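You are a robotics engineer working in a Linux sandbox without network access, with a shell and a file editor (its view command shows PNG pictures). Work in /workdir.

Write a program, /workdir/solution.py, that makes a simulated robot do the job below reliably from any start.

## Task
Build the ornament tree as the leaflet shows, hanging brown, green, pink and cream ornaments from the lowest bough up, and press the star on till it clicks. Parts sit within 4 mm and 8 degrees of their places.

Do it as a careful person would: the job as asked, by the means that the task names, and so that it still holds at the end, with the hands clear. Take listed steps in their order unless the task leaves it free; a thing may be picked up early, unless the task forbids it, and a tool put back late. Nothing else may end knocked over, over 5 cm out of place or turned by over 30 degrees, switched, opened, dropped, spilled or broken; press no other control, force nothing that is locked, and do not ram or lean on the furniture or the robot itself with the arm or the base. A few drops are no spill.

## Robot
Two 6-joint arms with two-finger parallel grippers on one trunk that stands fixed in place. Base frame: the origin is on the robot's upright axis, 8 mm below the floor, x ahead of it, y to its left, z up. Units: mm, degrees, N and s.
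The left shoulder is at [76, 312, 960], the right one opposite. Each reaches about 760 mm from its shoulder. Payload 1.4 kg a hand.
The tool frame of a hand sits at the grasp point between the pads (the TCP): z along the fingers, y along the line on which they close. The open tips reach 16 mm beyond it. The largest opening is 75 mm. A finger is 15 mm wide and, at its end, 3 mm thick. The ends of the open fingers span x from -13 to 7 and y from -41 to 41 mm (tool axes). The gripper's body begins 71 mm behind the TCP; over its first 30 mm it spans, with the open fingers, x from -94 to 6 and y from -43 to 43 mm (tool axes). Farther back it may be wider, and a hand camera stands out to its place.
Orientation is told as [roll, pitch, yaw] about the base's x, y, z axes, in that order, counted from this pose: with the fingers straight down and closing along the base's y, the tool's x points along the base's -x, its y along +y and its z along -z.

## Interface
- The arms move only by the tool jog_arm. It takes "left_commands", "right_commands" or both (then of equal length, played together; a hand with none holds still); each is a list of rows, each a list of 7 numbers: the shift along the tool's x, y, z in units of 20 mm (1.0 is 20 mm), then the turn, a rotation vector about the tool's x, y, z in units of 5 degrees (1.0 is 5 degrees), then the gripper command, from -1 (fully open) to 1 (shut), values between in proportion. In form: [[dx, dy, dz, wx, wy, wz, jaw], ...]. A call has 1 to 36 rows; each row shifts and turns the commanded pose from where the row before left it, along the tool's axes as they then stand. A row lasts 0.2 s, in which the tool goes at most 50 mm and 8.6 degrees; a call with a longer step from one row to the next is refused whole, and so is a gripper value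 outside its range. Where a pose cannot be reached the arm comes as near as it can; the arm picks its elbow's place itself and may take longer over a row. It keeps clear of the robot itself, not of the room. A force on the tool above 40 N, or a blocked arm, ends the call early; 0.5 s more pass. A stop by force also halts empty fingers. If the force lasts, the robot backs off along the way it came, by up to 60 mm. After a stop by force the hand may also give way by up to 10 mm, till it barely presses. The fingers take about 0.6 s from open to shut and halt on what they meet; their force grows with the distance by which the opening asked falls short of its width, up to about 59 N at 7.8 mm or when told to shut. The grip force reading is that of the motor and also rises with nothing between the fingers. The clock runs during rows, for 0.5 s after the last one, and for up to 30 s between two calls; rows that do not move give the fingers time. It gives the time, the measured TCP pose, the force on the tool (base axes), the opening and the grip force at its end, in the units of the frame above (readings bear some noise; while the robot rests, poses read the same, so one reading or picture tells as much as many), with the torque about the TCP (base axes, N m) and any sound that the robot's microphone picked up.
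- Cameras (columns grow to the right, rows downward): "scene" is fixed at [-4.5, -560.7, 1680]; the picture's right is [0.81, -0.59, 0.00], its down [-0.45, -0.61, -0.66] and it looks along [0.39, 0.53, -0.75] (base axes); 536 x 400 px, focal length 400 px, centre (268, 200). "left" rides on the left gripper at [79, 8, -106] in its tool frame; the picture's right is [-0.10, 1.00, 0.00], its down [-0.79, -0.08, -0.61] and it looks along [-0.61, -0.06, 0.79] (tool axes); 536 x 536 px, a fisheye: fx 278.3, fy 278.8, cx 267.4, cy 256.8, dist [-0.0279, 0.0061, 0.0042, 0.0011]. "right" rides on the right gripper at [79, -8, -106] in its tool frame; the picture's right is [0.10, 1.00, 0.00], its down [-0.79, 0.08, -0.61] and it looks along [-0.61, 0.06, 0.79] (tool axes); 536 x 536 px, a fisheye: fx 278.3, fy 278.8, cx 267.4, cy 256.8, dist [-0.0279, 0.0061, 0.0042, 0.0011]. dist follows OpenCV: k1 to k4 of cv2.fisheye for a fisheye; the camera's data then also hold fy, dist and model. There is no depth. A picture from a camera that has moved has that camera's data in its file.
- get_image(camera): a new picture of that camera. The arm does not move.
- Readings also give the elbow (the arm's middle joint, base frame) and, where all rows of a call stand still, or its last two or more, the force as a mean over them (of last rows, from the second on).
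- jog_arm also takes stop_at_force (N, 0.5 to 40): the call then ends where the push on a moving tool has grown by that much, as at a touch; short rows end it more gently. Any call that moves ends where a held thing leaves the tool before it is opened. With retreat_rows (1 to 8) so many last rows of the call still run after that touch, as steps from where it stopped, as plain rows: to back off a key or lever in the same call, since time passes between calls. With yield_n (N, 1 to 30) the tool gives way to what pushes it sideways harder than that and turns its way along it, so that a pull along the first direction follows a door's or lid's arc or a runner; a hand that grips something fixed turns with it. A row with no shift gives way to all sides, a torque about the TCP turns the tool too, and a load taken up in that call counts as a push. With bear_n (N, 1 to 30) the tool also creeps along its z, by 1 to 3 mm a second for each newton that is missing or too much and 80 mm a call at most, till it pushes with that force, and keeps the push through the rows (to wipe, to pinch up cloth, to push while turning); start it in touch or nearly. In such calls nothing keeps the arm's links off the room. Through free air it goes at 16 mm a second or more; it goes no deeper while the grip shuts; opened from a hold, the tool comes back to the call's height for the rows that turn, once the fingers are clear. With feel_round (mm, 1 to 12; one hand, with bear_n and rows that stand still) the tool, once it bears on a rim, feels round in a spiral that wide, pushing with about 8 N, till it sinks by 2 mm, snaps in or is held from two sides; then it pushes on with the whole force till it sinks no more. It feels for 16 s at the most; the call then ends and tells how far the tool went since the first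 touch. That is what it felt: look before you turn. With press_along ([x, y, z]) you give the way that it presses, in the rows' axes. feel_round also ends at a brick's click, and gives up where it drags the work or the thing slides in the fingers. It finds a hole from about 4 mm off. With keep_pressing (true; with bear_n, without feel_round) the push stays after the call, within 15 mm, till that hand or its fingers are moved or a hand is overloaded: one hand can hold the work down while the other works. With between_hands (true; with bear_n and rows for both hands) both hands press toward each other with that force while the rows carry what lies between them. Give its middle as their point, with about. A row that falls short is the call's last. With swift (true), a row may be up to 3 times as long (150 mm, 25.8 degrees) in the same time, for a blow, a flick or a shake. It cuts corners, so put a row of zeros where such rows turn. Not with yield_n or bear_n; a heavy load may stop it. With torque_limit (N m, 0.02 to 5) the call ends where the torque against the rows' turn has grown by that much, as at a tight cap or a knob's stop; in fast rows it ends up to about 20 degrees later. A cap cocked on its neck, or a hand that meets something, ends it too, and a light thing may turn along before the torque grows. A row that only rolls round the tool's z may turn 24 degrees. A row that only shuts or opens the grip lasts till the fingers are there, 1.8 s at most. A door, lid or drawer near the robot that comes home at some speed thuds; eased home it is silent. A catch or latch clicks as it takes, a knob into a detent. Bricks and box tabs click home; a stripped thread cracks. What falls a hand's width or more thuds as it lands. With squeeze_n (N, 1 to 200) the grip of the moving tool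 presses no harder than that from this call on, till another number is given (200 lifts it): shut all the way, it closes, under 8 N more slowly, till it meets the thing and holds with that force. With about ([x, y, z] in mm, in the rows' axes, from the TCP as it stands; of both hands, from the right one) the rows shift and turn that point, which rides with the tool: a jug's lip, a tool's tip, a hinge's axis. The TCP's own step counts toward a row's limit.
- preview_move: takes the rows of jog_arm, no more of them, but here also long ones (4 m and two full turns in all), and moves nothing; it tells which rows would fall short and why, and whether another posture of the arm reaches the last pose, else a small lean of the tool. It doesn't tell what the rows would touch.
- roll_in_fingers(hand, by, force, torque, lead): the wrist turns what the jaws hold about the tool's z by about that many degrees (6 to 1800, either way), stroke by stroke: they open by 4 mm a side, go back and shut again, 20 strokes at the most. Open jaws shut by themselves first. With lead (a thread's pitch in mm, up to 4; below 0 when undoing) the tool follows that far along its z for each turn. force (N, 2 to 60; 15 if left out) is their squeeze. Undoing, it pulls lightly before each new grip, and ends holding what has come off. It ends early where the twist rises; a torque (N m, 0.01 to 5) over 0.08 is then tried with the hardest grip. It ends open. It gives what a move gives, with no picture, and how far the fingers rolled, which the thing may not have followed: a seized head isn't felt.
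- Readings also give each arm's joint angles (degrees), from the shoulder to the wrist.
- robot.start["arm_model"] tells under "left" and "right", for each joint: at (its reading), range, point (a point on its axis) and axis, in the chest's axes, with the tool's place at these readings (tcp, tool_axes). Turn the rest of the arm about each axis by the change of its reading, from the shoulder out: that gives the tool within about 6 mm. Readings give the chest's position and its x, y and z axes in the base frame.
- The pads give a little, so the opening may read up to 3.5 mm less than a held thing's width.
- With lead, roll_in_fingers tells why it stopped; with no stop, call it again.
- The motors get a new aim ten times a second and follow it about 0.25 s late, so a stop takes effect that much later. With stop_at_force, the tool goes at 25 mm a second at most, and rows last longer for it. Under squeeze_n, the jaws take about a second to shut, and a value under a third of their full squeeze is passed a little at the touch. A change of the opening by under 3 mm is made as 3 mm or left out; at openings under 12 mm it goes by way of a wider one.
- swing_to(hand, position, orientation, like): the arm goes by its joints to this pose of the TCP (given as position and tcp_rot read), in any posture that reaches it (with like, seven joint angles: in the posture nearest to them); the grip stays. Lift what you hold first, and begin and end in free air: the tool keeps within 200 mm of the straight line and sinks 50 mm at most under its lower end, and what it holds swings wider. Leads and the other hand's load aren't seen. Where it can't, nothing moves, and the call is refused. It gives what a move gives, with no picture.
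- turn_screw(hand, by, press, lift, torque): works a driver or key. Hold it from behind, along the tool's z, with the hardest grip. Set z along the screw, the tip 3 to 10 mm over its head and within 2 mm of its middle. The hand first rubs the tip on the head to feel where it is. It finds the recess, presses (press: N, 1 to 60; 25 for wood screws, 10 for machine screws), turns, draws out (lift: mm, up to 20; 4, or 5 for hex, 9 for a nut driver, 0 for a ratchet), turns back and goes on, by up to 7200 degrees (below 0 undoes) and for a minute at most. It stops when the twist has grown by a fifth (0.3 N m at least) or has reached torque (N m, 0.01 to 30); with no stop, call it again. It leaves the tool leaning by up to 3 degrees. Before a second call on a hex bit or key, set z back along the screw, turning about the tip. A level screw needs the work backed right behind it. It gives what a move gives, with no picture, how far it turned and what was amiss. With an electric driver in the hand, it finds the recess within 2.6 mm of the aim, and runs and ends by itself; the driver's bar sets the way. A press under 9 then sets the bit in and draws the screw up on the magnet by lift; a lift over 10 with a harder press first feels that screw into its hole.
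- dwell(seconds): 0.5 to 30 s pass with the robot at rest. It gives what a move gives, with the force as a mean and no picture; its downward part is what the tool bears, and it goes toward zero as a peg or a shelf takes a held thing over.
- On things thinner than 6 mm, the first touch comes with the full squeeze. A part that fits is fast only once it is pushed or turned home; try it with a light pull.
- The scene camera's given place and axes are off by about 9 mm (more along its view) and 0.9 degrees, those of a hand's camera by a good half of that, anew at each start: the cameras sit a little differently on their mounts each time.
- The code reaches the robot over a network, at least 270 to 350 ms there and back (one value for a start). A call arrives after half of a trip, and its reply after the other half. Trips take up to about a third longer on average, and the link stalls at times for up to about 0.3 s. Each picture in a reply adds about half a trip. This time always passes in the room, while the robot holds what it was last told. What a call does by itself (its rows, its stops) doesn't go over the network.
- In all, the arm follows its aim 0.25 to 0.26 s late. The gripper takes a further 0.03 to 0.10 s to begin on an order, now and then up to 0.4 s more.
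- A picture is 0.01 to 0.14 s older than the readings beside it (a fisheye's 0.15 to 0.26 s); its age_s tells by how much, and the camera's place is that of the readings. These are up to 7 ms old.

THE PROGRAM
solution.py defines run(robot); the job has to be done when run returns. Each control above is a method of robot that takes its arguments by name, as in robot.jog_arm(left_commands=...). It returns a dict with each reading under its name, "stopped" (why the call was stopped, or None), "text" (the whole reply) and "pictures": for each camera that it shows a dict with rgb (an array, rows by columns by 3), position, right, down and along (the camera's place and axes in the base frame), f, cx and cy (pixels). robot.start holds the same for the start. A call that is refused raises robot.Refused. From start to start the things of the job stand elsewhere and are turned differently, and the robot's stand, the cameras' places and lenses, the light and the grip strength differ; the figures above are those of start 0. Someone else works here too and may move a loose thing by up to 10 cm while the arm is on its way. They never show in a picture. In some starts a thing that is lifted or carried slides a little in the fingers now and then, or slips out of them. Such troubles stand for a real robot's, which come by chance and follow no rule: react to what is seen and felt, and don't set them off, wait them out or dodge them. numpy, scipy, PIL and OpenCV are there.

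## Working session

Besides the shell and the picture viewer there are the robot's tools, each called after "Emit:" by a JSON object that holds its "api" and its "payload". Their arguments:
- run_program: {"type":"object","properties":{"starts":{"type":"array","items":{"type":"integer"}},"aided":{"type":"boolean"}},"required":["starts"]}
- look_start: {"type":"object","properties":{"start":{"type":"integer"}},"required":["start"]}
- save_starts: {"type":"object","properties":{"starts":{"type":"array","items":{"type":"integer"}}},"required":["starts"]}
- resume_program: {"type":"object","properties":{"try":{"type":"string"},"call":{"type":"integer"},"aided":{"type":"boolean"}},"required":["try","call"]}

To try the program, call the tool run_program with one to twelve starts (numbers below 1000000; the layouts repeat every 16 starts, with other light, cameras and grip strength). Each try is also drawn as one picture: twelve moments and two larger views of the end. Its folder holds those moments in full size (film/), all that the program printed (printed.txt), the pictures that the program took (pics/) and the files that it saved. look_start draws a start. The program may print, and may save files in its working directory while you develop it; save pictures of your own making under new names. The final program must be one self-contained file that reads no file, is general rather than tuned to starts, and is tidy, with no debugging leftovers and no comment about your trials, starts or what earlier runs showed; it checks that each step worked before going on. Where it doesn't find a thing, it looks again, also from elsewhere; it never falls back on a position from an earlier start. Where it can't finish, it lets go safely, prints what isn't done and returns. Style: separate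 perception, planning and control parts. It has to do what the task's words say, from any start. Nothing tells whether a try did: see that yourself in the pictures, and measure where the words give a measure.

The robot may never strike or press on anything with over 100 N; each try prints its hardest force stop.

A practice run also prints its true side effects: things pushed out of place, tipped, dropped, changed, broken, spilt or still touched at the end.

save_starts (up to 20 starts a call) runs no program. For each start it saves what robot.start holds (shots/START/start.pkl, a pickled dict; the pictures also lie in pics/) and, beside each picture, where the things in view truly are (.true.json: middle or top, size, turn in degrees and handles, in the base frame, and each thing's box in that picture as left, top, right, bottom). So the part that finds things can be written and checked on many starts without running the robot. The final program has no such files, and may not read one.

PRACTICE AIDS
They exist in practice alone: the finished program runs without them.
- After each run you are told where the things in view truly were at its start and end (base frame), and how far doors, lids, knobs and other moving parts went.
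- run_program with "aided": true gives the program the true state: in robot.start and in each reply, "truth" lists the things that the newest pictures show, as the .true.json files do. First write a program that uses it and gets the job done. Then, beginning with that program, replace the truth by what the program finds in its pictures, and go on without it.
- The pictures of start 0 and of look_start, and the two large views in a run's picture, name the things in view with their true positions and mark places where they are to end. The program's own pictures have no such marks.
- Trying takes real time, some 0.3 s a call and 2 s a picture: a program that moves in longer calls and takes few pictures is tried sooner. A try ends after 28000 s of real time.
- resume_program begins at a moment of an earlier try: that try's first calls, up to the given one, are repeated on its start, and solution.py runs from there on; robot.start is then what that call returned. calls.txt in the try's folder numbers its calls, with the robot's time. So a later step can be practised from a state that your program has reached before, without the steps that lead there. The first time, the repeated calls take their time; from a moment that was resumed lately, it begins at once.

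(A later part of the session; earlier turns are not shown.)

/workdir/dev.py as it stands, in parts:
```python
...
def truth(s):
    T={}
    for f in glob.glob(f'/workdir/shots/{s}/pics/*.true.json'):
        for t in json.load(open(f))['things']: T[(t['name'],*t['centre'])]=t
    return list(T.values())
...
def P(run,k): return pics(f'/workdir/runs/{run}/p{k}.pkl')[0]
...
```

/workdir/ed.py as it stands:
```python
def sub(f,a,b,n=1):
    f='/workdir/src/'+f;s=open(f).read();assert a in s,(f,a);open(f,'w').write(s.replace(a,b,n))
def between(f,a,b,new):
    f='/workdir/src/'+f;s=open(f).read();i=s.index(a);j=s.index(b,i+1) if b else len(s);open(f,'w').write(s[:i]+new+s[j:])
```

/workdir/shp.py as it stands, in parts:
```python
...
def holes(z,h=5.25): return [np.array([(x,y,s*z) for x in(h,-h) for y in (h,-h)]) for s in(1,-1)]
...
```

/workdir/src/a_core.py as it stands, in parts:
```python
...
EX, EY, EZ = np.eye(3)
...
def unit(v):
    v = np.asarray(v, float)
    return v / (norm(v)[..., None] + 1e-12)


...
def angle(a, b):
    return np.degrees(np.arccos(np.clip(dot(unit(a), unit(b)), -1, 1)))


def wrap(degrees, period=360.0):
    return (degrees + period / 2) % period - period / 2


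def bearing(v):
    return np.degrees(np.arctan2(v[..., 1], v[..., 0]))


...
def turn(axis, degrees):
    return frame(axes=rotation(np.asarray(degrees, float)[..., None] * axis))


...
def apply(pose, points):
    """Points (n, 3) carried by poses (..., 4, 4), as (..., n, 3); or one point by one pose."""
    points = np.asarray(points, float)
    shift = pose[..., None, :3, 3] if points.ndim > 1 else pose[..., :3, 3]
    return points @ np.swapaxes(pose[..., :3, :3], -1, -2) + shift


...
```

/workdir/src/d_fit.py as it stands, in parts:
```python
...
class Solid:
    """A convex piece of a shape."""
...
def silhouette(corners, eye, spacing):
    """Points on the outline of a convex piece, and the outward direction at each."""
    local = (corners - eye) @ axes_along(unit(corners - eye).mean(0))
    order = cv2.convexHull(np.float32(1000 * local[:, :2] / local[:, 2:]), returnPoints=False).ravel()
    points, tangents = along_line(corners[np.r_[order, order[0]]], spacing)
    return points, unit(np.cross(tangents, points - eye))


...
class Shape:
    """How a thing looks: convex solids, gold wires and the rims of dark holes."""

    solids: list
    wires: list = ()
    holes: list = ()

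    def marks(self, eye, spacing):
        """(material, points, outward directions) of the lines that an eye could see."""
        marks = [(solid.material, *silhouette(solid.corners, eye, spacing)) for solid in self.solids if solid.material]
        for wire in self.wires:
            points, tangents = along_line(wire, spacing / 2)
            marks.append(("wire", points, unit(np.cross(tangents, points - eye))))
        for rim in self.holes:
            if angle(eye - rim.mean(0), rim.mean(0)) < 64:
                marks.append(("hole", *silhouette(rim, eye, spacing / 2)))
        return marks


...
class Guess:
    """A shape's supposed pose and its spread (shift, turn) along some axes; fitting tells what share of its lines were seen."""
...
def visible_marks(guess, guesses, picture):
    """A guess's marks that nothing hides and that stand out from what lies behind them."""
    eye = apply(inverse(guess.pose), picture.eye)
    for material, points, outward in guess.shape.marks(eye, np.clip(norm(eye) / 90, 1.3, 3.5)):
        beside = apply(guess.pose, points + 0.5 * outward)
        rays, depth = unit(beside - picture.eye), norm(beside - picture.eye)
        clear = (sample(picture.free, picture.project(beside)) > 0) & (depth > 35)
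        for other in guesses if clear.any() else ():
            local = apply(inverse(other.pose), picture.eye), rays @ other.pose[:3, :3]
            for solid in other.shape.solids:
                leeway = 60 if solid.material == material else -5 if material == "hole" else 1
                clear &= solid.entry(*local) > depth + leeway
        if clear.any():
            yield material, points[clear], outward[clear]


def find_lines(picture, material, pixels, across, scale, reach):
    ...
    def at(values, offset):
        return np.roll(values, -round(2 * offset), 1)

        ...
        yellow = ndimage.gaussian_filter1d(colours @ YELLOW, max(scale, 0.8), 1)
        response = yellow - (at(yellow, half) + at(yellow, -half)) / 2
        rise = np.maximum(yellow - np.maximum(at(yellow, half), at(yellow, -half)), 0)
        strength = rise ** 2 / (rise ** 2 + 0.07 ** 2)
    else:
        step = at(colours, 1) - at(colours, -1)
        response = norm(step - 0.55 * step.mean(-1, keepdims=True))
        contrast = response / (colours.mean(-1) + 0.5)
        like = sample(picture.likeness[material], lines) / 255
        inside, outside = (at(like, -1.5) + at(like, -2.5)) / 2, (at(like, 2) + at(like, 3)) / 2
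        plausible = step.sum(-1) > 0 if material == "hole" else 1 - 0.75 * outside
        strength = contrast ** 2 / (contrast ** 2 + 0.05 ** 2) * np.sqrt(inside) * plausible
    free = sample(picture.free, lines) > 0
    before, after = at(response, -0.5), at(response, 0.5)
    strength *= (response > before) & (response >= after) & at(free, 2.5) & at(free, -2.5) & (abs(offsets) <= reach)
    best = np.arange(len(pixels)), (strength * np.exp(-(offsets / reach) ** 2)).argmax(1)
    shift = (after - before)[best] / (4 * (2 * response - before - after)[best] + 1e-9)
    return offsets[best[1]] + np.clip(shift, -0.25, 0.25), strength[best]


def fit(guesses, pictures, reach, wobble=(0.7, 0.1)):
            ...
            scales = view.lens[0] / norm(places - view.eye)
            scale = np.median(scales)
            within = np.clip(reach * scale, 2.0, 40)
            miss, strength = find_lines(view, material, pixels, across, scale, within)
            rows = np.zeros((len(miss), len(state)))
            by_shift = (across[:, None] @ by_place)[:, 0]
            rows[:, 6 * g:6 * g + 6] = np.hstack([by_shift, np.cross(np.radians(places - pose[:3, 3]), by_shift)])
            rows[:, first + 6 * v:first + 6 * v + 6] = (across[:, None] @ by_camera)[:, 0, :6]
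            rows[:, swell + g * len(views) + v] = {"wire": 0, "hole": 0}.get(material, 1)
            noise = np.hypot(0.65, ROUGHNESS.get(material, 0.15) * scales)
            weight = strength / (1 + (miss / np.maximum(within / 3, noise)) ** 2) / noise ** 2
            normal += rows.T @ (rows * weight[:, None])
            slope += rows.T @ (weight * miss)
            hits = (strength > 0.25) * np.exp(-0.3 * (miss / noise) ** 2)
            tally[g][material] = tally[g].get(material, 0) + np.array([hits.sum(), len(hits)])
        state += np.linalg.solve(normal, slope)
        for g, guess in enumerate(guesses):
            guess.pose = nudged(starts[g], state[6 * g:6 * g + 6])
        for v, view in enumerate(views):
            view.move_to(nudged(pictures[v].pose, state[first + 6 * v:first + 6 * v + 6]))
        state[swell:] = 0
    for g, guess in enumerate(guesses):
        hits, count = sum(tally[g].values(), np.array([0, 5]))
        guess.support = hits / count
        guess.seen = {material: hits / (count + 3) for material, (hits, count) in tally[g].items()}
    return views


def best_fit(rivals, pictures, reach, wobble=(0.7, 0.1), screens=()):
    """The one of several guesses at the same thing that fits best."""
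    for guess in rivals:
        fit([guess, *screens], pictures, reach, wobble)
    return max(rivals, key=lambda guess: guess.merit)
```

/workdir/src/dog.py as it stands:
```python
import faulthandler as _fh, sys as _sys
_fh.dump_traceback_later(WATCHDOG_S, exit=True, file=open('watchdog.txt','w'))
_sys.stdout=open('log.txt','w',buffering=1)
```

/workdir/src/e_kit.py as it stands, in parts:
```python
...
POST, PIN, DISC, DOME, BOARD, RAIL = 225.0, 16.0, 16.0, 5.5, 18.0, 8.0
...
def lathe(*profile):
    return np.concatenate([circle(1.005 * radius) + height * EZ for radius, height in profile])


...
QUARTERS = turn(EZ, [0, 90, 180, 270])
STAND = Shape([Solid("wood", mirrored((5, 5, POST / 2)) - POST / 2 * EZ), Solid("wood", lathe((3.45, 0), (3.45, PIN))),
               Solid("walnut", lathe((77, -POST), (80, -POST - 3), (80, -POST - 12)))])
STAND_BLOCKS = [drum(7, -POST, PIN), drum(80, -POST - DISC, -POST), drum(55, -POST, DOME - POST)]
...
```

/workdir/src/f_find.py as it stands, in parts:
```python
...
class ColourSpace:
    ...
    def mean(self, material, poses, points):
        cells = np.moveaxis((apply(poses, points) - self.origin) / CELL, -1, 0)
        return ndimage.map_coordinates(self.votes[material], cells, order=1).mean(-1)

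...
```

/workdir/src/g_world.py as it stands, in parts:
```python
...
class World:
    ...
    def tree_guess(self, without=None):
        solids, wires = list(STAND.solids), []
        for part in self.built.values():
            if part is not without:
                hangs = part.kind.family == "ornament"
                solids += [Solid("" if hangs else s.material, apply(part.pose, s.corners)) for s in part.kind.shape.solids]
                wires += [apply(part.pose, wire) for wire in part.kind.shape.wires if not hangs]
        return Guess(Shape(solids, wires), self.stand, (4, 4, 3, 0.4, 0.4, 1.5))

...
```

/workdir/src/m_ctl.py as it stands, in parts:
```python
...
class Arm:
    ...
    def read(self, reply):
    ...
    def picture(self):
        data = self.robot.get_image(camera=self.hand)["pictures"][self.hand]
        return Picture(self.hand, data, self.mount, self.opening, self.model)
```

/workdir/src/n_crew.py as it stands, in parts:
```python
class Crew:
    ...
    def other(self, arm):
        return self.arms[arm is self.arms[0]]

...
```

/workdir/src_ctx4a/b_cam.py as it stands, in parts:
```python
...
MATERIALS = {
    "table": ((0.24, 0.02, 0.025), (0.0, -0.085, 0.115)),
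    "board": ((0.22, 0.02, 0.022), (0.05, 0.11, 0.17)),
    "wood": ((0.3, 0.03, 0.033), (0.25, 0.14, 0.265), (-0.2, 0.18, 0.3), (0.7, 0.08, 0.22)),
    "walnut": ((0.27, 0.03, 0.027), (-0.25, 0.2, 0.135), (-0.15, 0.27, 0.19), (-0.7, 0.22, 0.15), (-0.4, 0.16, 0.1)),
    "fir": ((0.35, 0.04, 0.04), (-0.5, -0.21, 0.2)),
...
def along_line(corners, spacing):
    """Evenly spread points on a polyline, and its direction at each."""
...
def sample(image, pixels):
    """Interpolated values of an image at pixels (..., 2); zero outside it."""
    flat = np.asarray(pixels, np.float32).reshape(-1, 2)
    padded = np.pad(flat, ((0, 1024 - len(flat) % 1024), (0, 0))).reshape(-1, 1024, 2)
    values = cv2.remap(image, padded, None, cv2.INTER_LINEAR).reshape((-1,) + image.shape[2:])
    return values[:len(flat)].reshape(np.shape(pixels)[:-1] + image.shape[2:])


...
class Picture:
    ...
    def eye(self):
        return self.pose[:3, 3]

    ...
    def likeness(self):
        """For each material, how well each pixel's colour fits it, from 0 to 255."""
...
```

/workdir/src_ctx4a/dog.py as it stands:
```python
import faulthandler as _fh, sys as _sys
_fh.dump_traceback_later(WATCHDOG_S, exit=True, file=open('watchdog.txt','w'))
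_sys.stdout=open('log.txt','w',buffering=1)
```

```bash
cd /workdir && sleep 200; cat o1 o2 | grep -E "^(5|6|7|13|14|15) "; cat > /tmp/e.py <<'EOF'
from ed import *
sub('d_fit.py','''    """How a thing looks: convex solids, gold wires and the rims of dark holes."""
''','''    """How a thing looks: convex solids, gold wires, the rims of dark holes and upright creases."""
''')
sub('d_fit.py','''    holes: list = ()
''','''    holes: list = ()
    creases: list = ()
''')
between('d_fit.py','        for rim in self.holes:','        return marks','''        for rim, other in zip(self.holes, self.holes[::-1]):
            points, outward = silhouette(rim, eye, spacing / 2)
            beyond = eye + (points - eye) * (other[0, 2] - eye[2]) / (rim[0, 2] - eye[2])
            through = (abs(beyond[:, :2]).max(1) < other[0, 0]) & (other is not rim)
            marks.append(("edge", points[through], outward[through]))
            if angle(eye - rim.mean(0), rim.mean(0)) < 64 and through.mean() < 0.7:
                marks.append(("hole", points[~through], outward[~through]))
        for crease in self.creases:
            if abs(wrap(bearing(eye) - bearing(crease[0]))) < 33:
                points, tangents = along_line(crease, spacing)
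                marks.append(("edge", points, unit(np.cross(tangents, points - eye))))
''')
sub('d_fit.py','''leeway = 60 if solid.material == material else -5 if material == "hole" else 1''','''leeway = {solid.material: 60, "hole": -5, "edge": -18 if guess.shape.holes else -2}.get(material, 1)''')
between('d_fit.py','        like = sample(picture.likeness[material]','    free = sample(','''        strength = contrast ** 2 / (contrast ** 2 + 0.05 ** 2)
    if material in MATERIALS:
        like = sample(picture.likeness[material], lines) / 255
        inside, outside = (at(like, -1.5) + at(like, -2.5)) / 2, (at(like, 2) + at(like, 3)) / 2
        strength *= np.sqrt(inside) * (step.sum(-1) > 0 if material == "hole" else 1 - 0.75 * outside)
''')
sub('d_fit.py','{"wire": 0, "hole": 0}.get(material, 1)','material not in ("wire", "hole", "edge")')
sub('d_fit.py','for material, (hits, count) in tally[g].items()}','for material, (hits, count) in tally[g].items() if material != "edge"}')
sub('e_kit.py','''Solid("walnut", lathe((77, -POST), (80, -POST - 3), (80, -POST - 12)))])''','''Solid("walnut", lathe((22, DOME - POST), (77, -POST), (80, -POST - 3), (80, -POST - 12)))],
              creases=list(apply(QUARTERS, np.array([[5, 5, -POST], [5, 5, -3]]))))''')
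sub('g_world.py','Guess(Shape(solids, wires), self.stand, (4, 4, 3, 0.4, 0.4, 1.5))','Guess(replace(STAND, solids=solids, wires=wires), self.stand, (5, 5, 3, 0.4, 0.4, 1.5 if wires else 0.2))')
EOF
PYTHONPATH=. python3 /tmp/e.py; grep -n '"hole"\|"wire"' src/b_cam.py; cat > t14.py <<'EOF'
exec(open('dev.py').read())
from dataclasses import replace
for run,ks in [(f'01{r}_start{s}',[18]) for r in (4,5) for s in (2,6,12,14)]+[('015_start2',[43,51,59])]:
    s=int(run.split('start')[1]);t=[t for t in truth(s) if 'stand' in t['name']][0]
    T=pickle.load(open(sorted(glob.glob(f'runs/{run}/w[01].pkl'))[0],'rb'))['stand']
    for k in ks:
        A=[P(run,j) for j in range(k,k+4)];out=[]
        for sh in (replace(STAND,creases=()),STAND):
            b=best_fit([Guess(sh,T@turn(EZ,y),(8,8,4,.5,.5,20)) for y in (0,22,45,-22)],A,10,(1.5,.3));out+=[wrap(bearing(b.pose[:3,0])-t['yaw'],90).round(1),round(b.merit,2)]
        print(run,k,*out,[int(wrap(bearing(p.eye-T[:3,3])-t['yaw'],90)) for p in A])
EOF
timeout 200 python3 t14.py
```

```text
5 55 6 tr:RL4 bo:LR*8 or:L1 or:L2 be:L2 bo:LR6 or:L1 or:R1 be:L2 bo:LR5 or:R1 or:L2 be:R2 bo:LR6 or:L1 or:R1 st:LR3
5 52 -84 tr:RL3 bo:LR***9 or:L1 or:R2 be:L2 bo:LR6 or:L1 or:L2 be:L2 bo:LR5 or:R1 or:L1 be:R2 bo:LR6 or:L1 or:LRL4 st:LR3
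6 48 -67 tr:RL2 bo:LR***10 or:L3 or:L2 be:R2 bo:LR6 or:RL3 or:L2 be:R1 bo:LR5 or:L1 or:R1 be:L1 bo:LR6 or:L1 or:L4 st:LR5
6 53 23 tr:RL2 bo:LR***9 or:RL2 or:L2 be:R2 bo:LR6 or:RL4 or:L2 be:R1 bo:LR5 or:R1 or:L2 be:L1 bo:LR6 or:L1 or:R1 st:LR5
7 51 -12 tr:L1 bo:LR6 or:RL3 or:L****8 be:R2 bo:LR6 or:R1 or:L1 be:R2 bo:LR6 or:R2 or:RLR6 be:L2 bo:LR6 or:R1 or:L2 st:LR4
13 44 -44 tr:L1 bo:LR6 or:LR5 or:L1 be:R2 bo:LR6 or:L1 or:RL4 be:R2 bo:LR6 or:L1 or:R2 be:L2 bo:LR5 or:R1 or:L2 st:LR6
13 44 46 tr:L1 bo:LR8 or:LR3 or:L2 be:R2 bo:LR6 or:L1 or:RL4 be:R2 bo:LR6 or:L1 or:R1 be:L2 bo:LR5 or:R2 or:L1 st:LR4
14 53 25 tr:L1 bo:LR***9 or:L1 or:RL3 be:R2 bo:LR6 or:RLR4 or:L1 be:L2 bo:LR6 or:R1 or:L2 be:L1 bo:LR5 or:L1 or:R1 st:LR4
14 60 -65 tr:L1 bo:LR***9 or:L1 or:RL3 be:R2 bo:LR6 or:RL3 or:L2 be:L2 bo:LR6 or:L1 or:R1 be:L1 bo:LR5 or:L1 or:LRL4 st:L4
15 44 10 tr:RL3 bo:LR7 or:L1 or:LRL4 be:R2 bo:LR6 or:L1 or:LR3 be:L2 bo:LR6 or:L1 or:L4 be:L1 bo:LR6 or:L1 or:R1 st:LR3
15 42 -80 tr:RL3 bo:LR6 or:L1 or:L2 be:R2 bo:LR6 or:L1 or:RL3 be:L2 bo:LR6 or:L1 or:R2 be:L1 bo:LR6 or:L1 or:LRL5 st:LR3
21:    "hole": ((0.4, 0.15, 0.15), (-1.4, 0.05, 0.15)),
136:        least = np.min([misfit for name, misfit in misfits.items() if name != "hole"], 0)
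140:        maps["wire"] = np.uint8(255 * cv2.GaussianBlur(cv2.dilate(np.clip(ridge / 0.12 - 0.5, 0, 1), None), (0, 0), 1))
014_start2 18 -1.7 0.83 -2.3 0.83 [38, 1, -23, 15]
014_start6 18 -3.4 0.76 -2.2 0.78 [4, 28, -19, 42]
014_start12 18 -0.1 0.91 -0.4 0.91 [-15, 9, 34, -39]
014_start14 18 2.8 0.83 0.9 0.82 [29, 6, -21, -42]
015_start2 18 -1.6 0.84 -2.4 0.84 [37, 0, -23, 14]
015_start6 18 -3.8 0.77 -2.4 0.77 [3, 27, -20, 41]
015_start12 18 0.1 0.91 -0.4 0.91 [-15, 10, 35, -38]
015_start14 18 3.1 0.82 1.0 0.81 [29, 7, -21, -42]
015_start2 43 -1.0 0.78 -0.7 0.77 [21, -32, 42, -31]
015_start2 51 15.8 0.69 -1.0 0.68 [39, -29, -40, -35]
015_start2 59 -1.3 0.7 1.0 0.7 [0, -42, 19, 11]
```

```bash
cd /workdir && wc -l src/*.py && cat mk.sh
```

```text
   262 src/a_core.py
   143 src/b_cam.py
    57 src/base.py
   164 src/c_cal.py
   191 src/d_fit.py
     3 src/dog.py
    16 src/e1.py
    26 src/e2.py
    28 src/e3.py
    14 src/e4.py
    15 src/e5.py
    49 src/e6.py
    15 src/e7.py
    21 src/e8.py
   152 src/e_kit.py
   175 src/f_find.py
   165 src/g_world.py
   189 src/h_plan.py
   309 src/i_grasp.py
   120 src/m_ctl.py
    55 src/n_crew.py
   137 src/o_scout.py
   284 src/p_job.py
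    47 src/x.py
    21 src/x12.py
    17 src/y1.py
  2675 total
#!/bin/bash
# usage: mk.sh SECONDS file... ; builds a practice solution.py with a hard real-time watchdog
T=$1; shift
( sed "s/WATCHDOG_S/$T/" src/dog.py; cat "$@" ) > solution.py && python3 -m py_compile solution.py && date
```

```bash
cd /workdir && cat src/p_job.py
```

```text
# =============================================================================
# The job: building
# =============================================================================

SQUEEZE = {"trunk": 30, "bead": 30, "bough": 200, "ornament": 4, "star": 200}
LEEWAYS = (0, 3, 6)
PATIENCE = 8


class Builder(Scout):
    def __init__(self, robot):
        super().__init__(robot)
        # The step at which the part in hand was last brought to the tree, and the setbacks since it was taken up.
        self.tried, self.fumbles = None, 0

    def planners(self, steps, without=None):
        """Planners that put up with more and more makeshifts."""
        world, models = self.world, [arm.model for arm in self.arms]
        return (Planner(models, steps, world.stand, world.blocks(without), world.table, self.random, leeway) for leeway in LEEWAYS)

    def grip(self, arm, kind, grasp):
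        arm.shut(SQUEEZE[kind.family])
        if not 0.55 * grasp.width[0] < arm.opening < grasp.width[0] + 6:
            arm.open_to(grasp.width[0] + SPARE)
            arm.move(withdrawn(arm.tool, [APPROACH])[0], touching=True)
            raise Setback(f"the {arm.hand} hand missed the {kind.name}")
        arm.load, arm.grasp = Part(kind, inverse(grasp.tool[0])), grasp

    def let_go(self, arm):
        arm.load = None
        arm.open_to(arm.grasp.width[0] + SPARE)
        arm.move(withdrawn(arm.tool, [APPROACH])[0], touching=True)

    def take(self, arm, part, grasp):
        arm.open_to(grasp.width[0] + SPARE)
        self.go(arm, arm.model.solve(lifted(part.pose @ grasp.tool[0], [APPROACH])[0]))
        guess = best_fit([Guess(part.kind.shape, part.pose, (2.5, 2.5, 1, 0.5, 0.5, 1))], [arm.picture()], 6, (0.01, 0.01))
        if guess.merit < SEEN:
            raise Setback(f"the {part.kind.name} is no longer where it was")
        arm.reach(*lifted(guess.pose @ grasp.tool[0], [30, 0]))
        self.grip(arm, part.kind, grasp)
        self.world.loose.remove(part)
        self.fumbles, self.views, arm.load.spin_known = 0, [], part.spin_known
        arm.move(raised(arm.tool, PIN + 4), lifted(arm.tool, [APPROACH])[0], touching=True, rest=1)
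        fit_load(arm.load, [arm.picture()], unsure=part.kind.family == "bough")

    def fetch(self, steps):
        part = self.find(steps[0].kind)
        part.refusals += 1
        for planner in self.planners(steps, part):
            if choice := planner.pick(part, self.world.bed(part)):
                merit, model, grasp = choice
                print('PICK', model.side, round(merit, 1), planner.leeway, grasp.tool[0, :3, 3].round(), grasp.tool[0, :3, 1], grasp.tool[0, :3, 2])
                self.take(self.arms[model.side < 0], part, grasp)
                for _ in range(3):
                    if not self.holder.load.spin_known:
                        self.hold_out(self.holder, planner)
                return
        raise Setback(f"found no way to take the {part.kind.name} to its place")

    def hold_out(self, arm, planner):
        """Shows a held part to the other hand's camera, to see how it lies in the fingers."""
        postures, merit = planner.offers(arm.model)
        poses, room = arm.model.tool(postures) @ arm.load.pose, arm.space(self.blocks()).clearance(postures)
        away = norm(poses[:, :2, 3] - self.world.stand[:2, 3])
        self.go(arm, postures[np.argmax(merit + room / 10 + np.minimum(away, 250) / 80 + abs(poses[:, 2, 2]))])
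        side = self.side_view(arm)
        fit_load(arm.load, [arm.picture(), side], unsure=True)

    def hand_over(self, giver, meeting):
        taker, load, grasp = self.other(giver), giver.load, meeting.grasp
        self.go(giver, meeting.joints)
        taker.open_to(grasp.width[0] + SPARE)
        self.go(taker, taker.model.solve(withdrawn(giver.tool @ load.pose @ grasp.tool[0], [APPROACH])[0]))
        expected = load.pose
        held, (_, correction) = fit_load(load, [giver.picture(), taker.picture()])
        if held.support < SEEN:
            raise Setback(f"the {load.kind.name} has shifted in the fingers")
        # The taker follows the part's shift, but only so far that it keeps clear of the giver's fingers.
        if norm(twist_between(expected @ grasp.tool[0], load.pose @ grasp.tool[0]) / [8, 8, 8, 15, 15, 15]) < 1:
            taker.reach(*withdrawn(correction @ held.pose @ grasp.tool[0], [35, 0]))
            self.grip(taker, load.kind, grasp)
            self.let_go(giver)

    def put_down(self, arm):
        load = arm.load
        tool = unloading(arm.model, load, arm.opening, self.blocks(), self.world.table, self.random)
        self.go(arm, arm.model.solve(lifted(tool, [APPROACH])[0]))
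        arm.feel(straight(arm.tool, tool, 5), stop_at_force=12)
        self.world.loose.append(Part(load.kind, arm.tool @ load.pose))
        self.tried = None
        self.let_go(arm)

    def aim_at(self, arm, route, unsure=False):
        """The tool's poses along a route, from both hands' pictures of the held part and the tree."""
        world, kind = self.world, route.step.kind
        limb = world.built.get(route.step.limb)
        tree = world.tree_guess(limb)
        target = Guess(without_holes(limb.kind.shape), world.stand @ limb.pose, (4, 4, 3, 1, 1.5, 2)) if limb else tree
        pictures = [arm.picture(), self.other(arm).picture()]
        held, (correction, _) = fit_load(arm.load, pictures, [tree, target][:1 + bool(limb)], unsure)
        if min(held.support, target.merit) < SEEN:
            raise Setback(f"the {kind.name} and the tree are not both to be seen")
        stand = correction @ target.pose @ (inverse(limb.pose) if limb else frame())
        if not limb:
            world.stand = upright(stand)
        return stand @ route.way @ inverse(arm.load.pose)

    def line_up(self, arm, planner, route):
        """Brings the held part to the start of a route and gives the tool's poses along it; None if its grasp won't do."""
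        tools = self.world.stand @ route.way @ inverse(arm.load.pose)
        self.go(arm, arm.model.solve(tools[0]))
        goal = apply(self.world.stand, apply(route.way[1], (RING_HEIGHT + 8) * EZ) if route.step.limb else (PIN + 4) * EZ)
        self.side_view(arm, [goal] * 4, arm.space([]).obstacles(arm.model.solve(raised(tools[1], -10))))
        tools = self.aim_at(arm, route, unsure=True)
        print('HOVER', twist_between(arm.tool, tools[0]).round(1))
        if norm(twist_between(arm.tool, tools[0])) < 20 and planner.placing(arm.model, arm.hold, route, strict=False)[0] > -np.inf:
            for _ in range(3):
                arm.move(tools[0], rest=1)
                tools = self.aim_at(arm, route)
                print('HOVER', twist_between(arm.tool, tools[0]).round(1))
                if norm(twist_between(arm.tool, tools[0]) / [2, 2, 4, 3, 3, 3]) < (2.5 if route.step.limb else 1):
                    break
            return tools

    def enter(self, arm, route, rim):
        """Works a part's hole over the post or the pin, wiggling it the more the more often that has failed."""
        round_hole, axis = route.step.kind is STAR, frame(self.world.stand[:3, 3])
        arm.reach(raised(rim, 4 if round_hole else PIN + 4), step=4)
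        arm.move(raised(rim, 3), step=4)
        phases, size = np.linspace(0, 6 * np.pi, 19), 1 + self.fumbles * 0.7
        if round_hole:
            wiggle = frame(1.5 * size * np.sin(phases / 6)[:, None] * (rotation(np.degrees(phases)[:, None] * EZ) @ EX))
        else:
            wiggle = axis @ turn(EZ, WIGGLE * size * np.sin(phases)) @ inverse(axis)
        poses = raised(wiggle @ rim, np.linspace(0, -7, len(phases)))
        poses = [*poses[arm.model.slack(arm.model.solve(poses)) > 1], *raised(rim, [-9, -11])]
        arm.feel(poses, push=1.5, rest=1)
        tools = self.aim_at(arm, route)
        print('ENTRY', twist_between(tools[1], arm.tool).round(1))
        part, aim = arm.tool @ arm.load.pose, tools[1] @ arm.load.pose
        if part[2, 3] > aim[2, 3] - 6.5 or norm((part - aim)[:2, 3]) > 4:
            raise Setback(f"the {route.step.kind.name} did not go onto the post")
        return raised(arm.tool, (tools[2] @ arm.load.pose)[2, 3] - part[2, 3])

    def thread(self, arm, route, tools):
        """Lets a part down the post in so loose a hold that it cannot jam: a bough just rests on the lower finger."""
        seat = raised(self.enter(arm, route, tools[1]), 4)
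        way = straight(arm.tool, seat, 6)
        self.make_room(arm, arm.model.solve(way))
        arm.load = None
        if route.step.kind.family == "bough":
            arm.open_to(arm.opening + 8)
        arm.feel(way, squeeze_n=5, stop_at_force=12)
        print('SEAT', twist_between(seat, arm.tool).round(1))

    def hang(self, arm, route, tools):
        arm.move(tools[1], step=5)
        arm.move(raised(tools[2], 1), step=3)

    def press_on(self, arm, route, tools):
        arm.clicked = False
        seat, push = self.enter(arm, route, tools[1]), 0
        for harder in STAR_PUSHES:
            if arm.clicked or not arm.feel([seat] * 3, np.linspace(push, harder, 4)[1:]):
                break
            push = harder
            print('PRESS', push, twist_between(seat, arm.tool).round(1))
        arm.feel([seat] * 4, np.linspace(push, 0, 5)[1:])
        if not arm.clicked:
            raise Setback("the star did not click")

    def place(self, arm, route, tools):
        self.tried = route.step
        try:
            {"ornament": self.hang, "star": self.press_on}.get(route.step.kind.family, self.thread)(arm, route, tools)
        except Setback:
            if arm.load:
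                arm.move(raised(arm.tool, tools[0][2, 3] - arm.tool[2, 3]), tools[0], step=4, touching=True)
            raise
        self.let_go(arm)

    def deliver(self, steps):
        """Takes the held part one move nearer to its place: onto the tree if that can be done, else into the other hand."""
        arm = self.holder
        for planner in self.planners(steps):
            if route := planner.route_for(arm.model, arm.hold):
                print('ROUTE', arm.hand, route.cost)
                tools = self.line_up(arm, planner, route)
                return None if tools is None else self.place(arm, route, tools)
            if meeting := planner.meeting(arm.model, arm.hold):
                g = meeting.grasp
                print('PASS', round(meeting.merit, 1), g.tool[0, :3, 3].round(), g.tool[0, :3, 1], g.tool[0, :3, 2])
                return self.hand_over(arm, meeting)
        raise Setback(f"found no way to place the {arm.load.kind.name}")

    def recover(self, steps):
        """After a setback: finds out afresh what the hands hold and how the stand stands."""
        for arm in self.arms:
            if arm.load:
                arm.jog(arm.still(5))
            elif arm.jaw == 1:
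                arm.open_to(arm.opening + SPARE)
        arm = self.holder
        if arm:
            self.fumbles += 1
            if self.fumbles > 3:
                return self.put_down(arm)
            self.hold_out(arm, next(self.planners(steps)))
        if arm or self.tried in steps:
            self.study_post()

    def advance(self, steps):
        """Does one of the steps."""
        if not self.holder:
            if self.tried in steps:
                if self.confirm(self.tried):
                    return
                if not self.tried.limb:
                    self.world.loose.append(Part(self.tried.kind, self.world.stand @ self.tried.way[1]))
            self.fetch(steps)
        for _ in range(7):
            if self.holder:
                self.deliver(steps)
        if self.holder:
            raise Setback(f"found no grasp in which to place the {steps[0].kind.name}")
        if not self.confirm(self.tried):
            raise Setback(f"the {steps[0].kind.name} is not in its place")

    def prepare(self, setbacks):
        if not self.world:
            self.survey(4 * setbacks)
        self.study_post()
        world, models = self.world, [arm.model for arm in self.arms]
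        world.stand = max(world.stand @ QUARTERS[:2], key=lambda stand: building_ease(models, world, stand, self.random))

    def undone(self, steps):
        return [step for step in steps if not self.world or step not in self.world.built]

    def complete(self, stage, setbacks):
        if setbacks:
            self.recover(self.undone(stage))
        for _ in self.undone(stage):
            print('=====', stage[0].kind.name, self.arms[0].reply['time_s'], round(time.process_time()), time.strftime('%T'))
            self.advance(self.undone(stage))

    def build(self, stages):
        persist(self.prepare)
        for _ in range(3):
            if any(map(self.undone, stages)):
                for stage in stages:
                    persist(partial(self.complete, stage))
                persist(lambda _: self.review())

    def stand_clear(self, _):
        if self.holder:
            self.put_down(self.holder)
        for arm in self.arms:
            self.go(arm, PARKED)
            arm.open_to(75)


def persist(action):
    """Repeats an action, which is told the number of setbacks so far, till it works out or patience ends."""
    for setbacks in range(PATIENCE):
        try:
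            return action(setbacks)
        except Setback as setback:
            print(f"Trying again: {setback}.")
    return action(PATIENCE)


def run(robot):
    builder, stages = Builder(robot), leaflet_stages()
    try:
        builder.build(stages)
    except Setback as setback:
        print(f"Giving up: {setback}.")
    try:
        persist(builder.stand_clear)
    except Setback as setback:
        print(f"The hands are not clear: {setback}.")
    undone = [step.kind.name for stage in stages for step in builder.undone(stage)]
    print(f"Not done: {', '.join(undone)}." if undone else "The tree is complete.")
```

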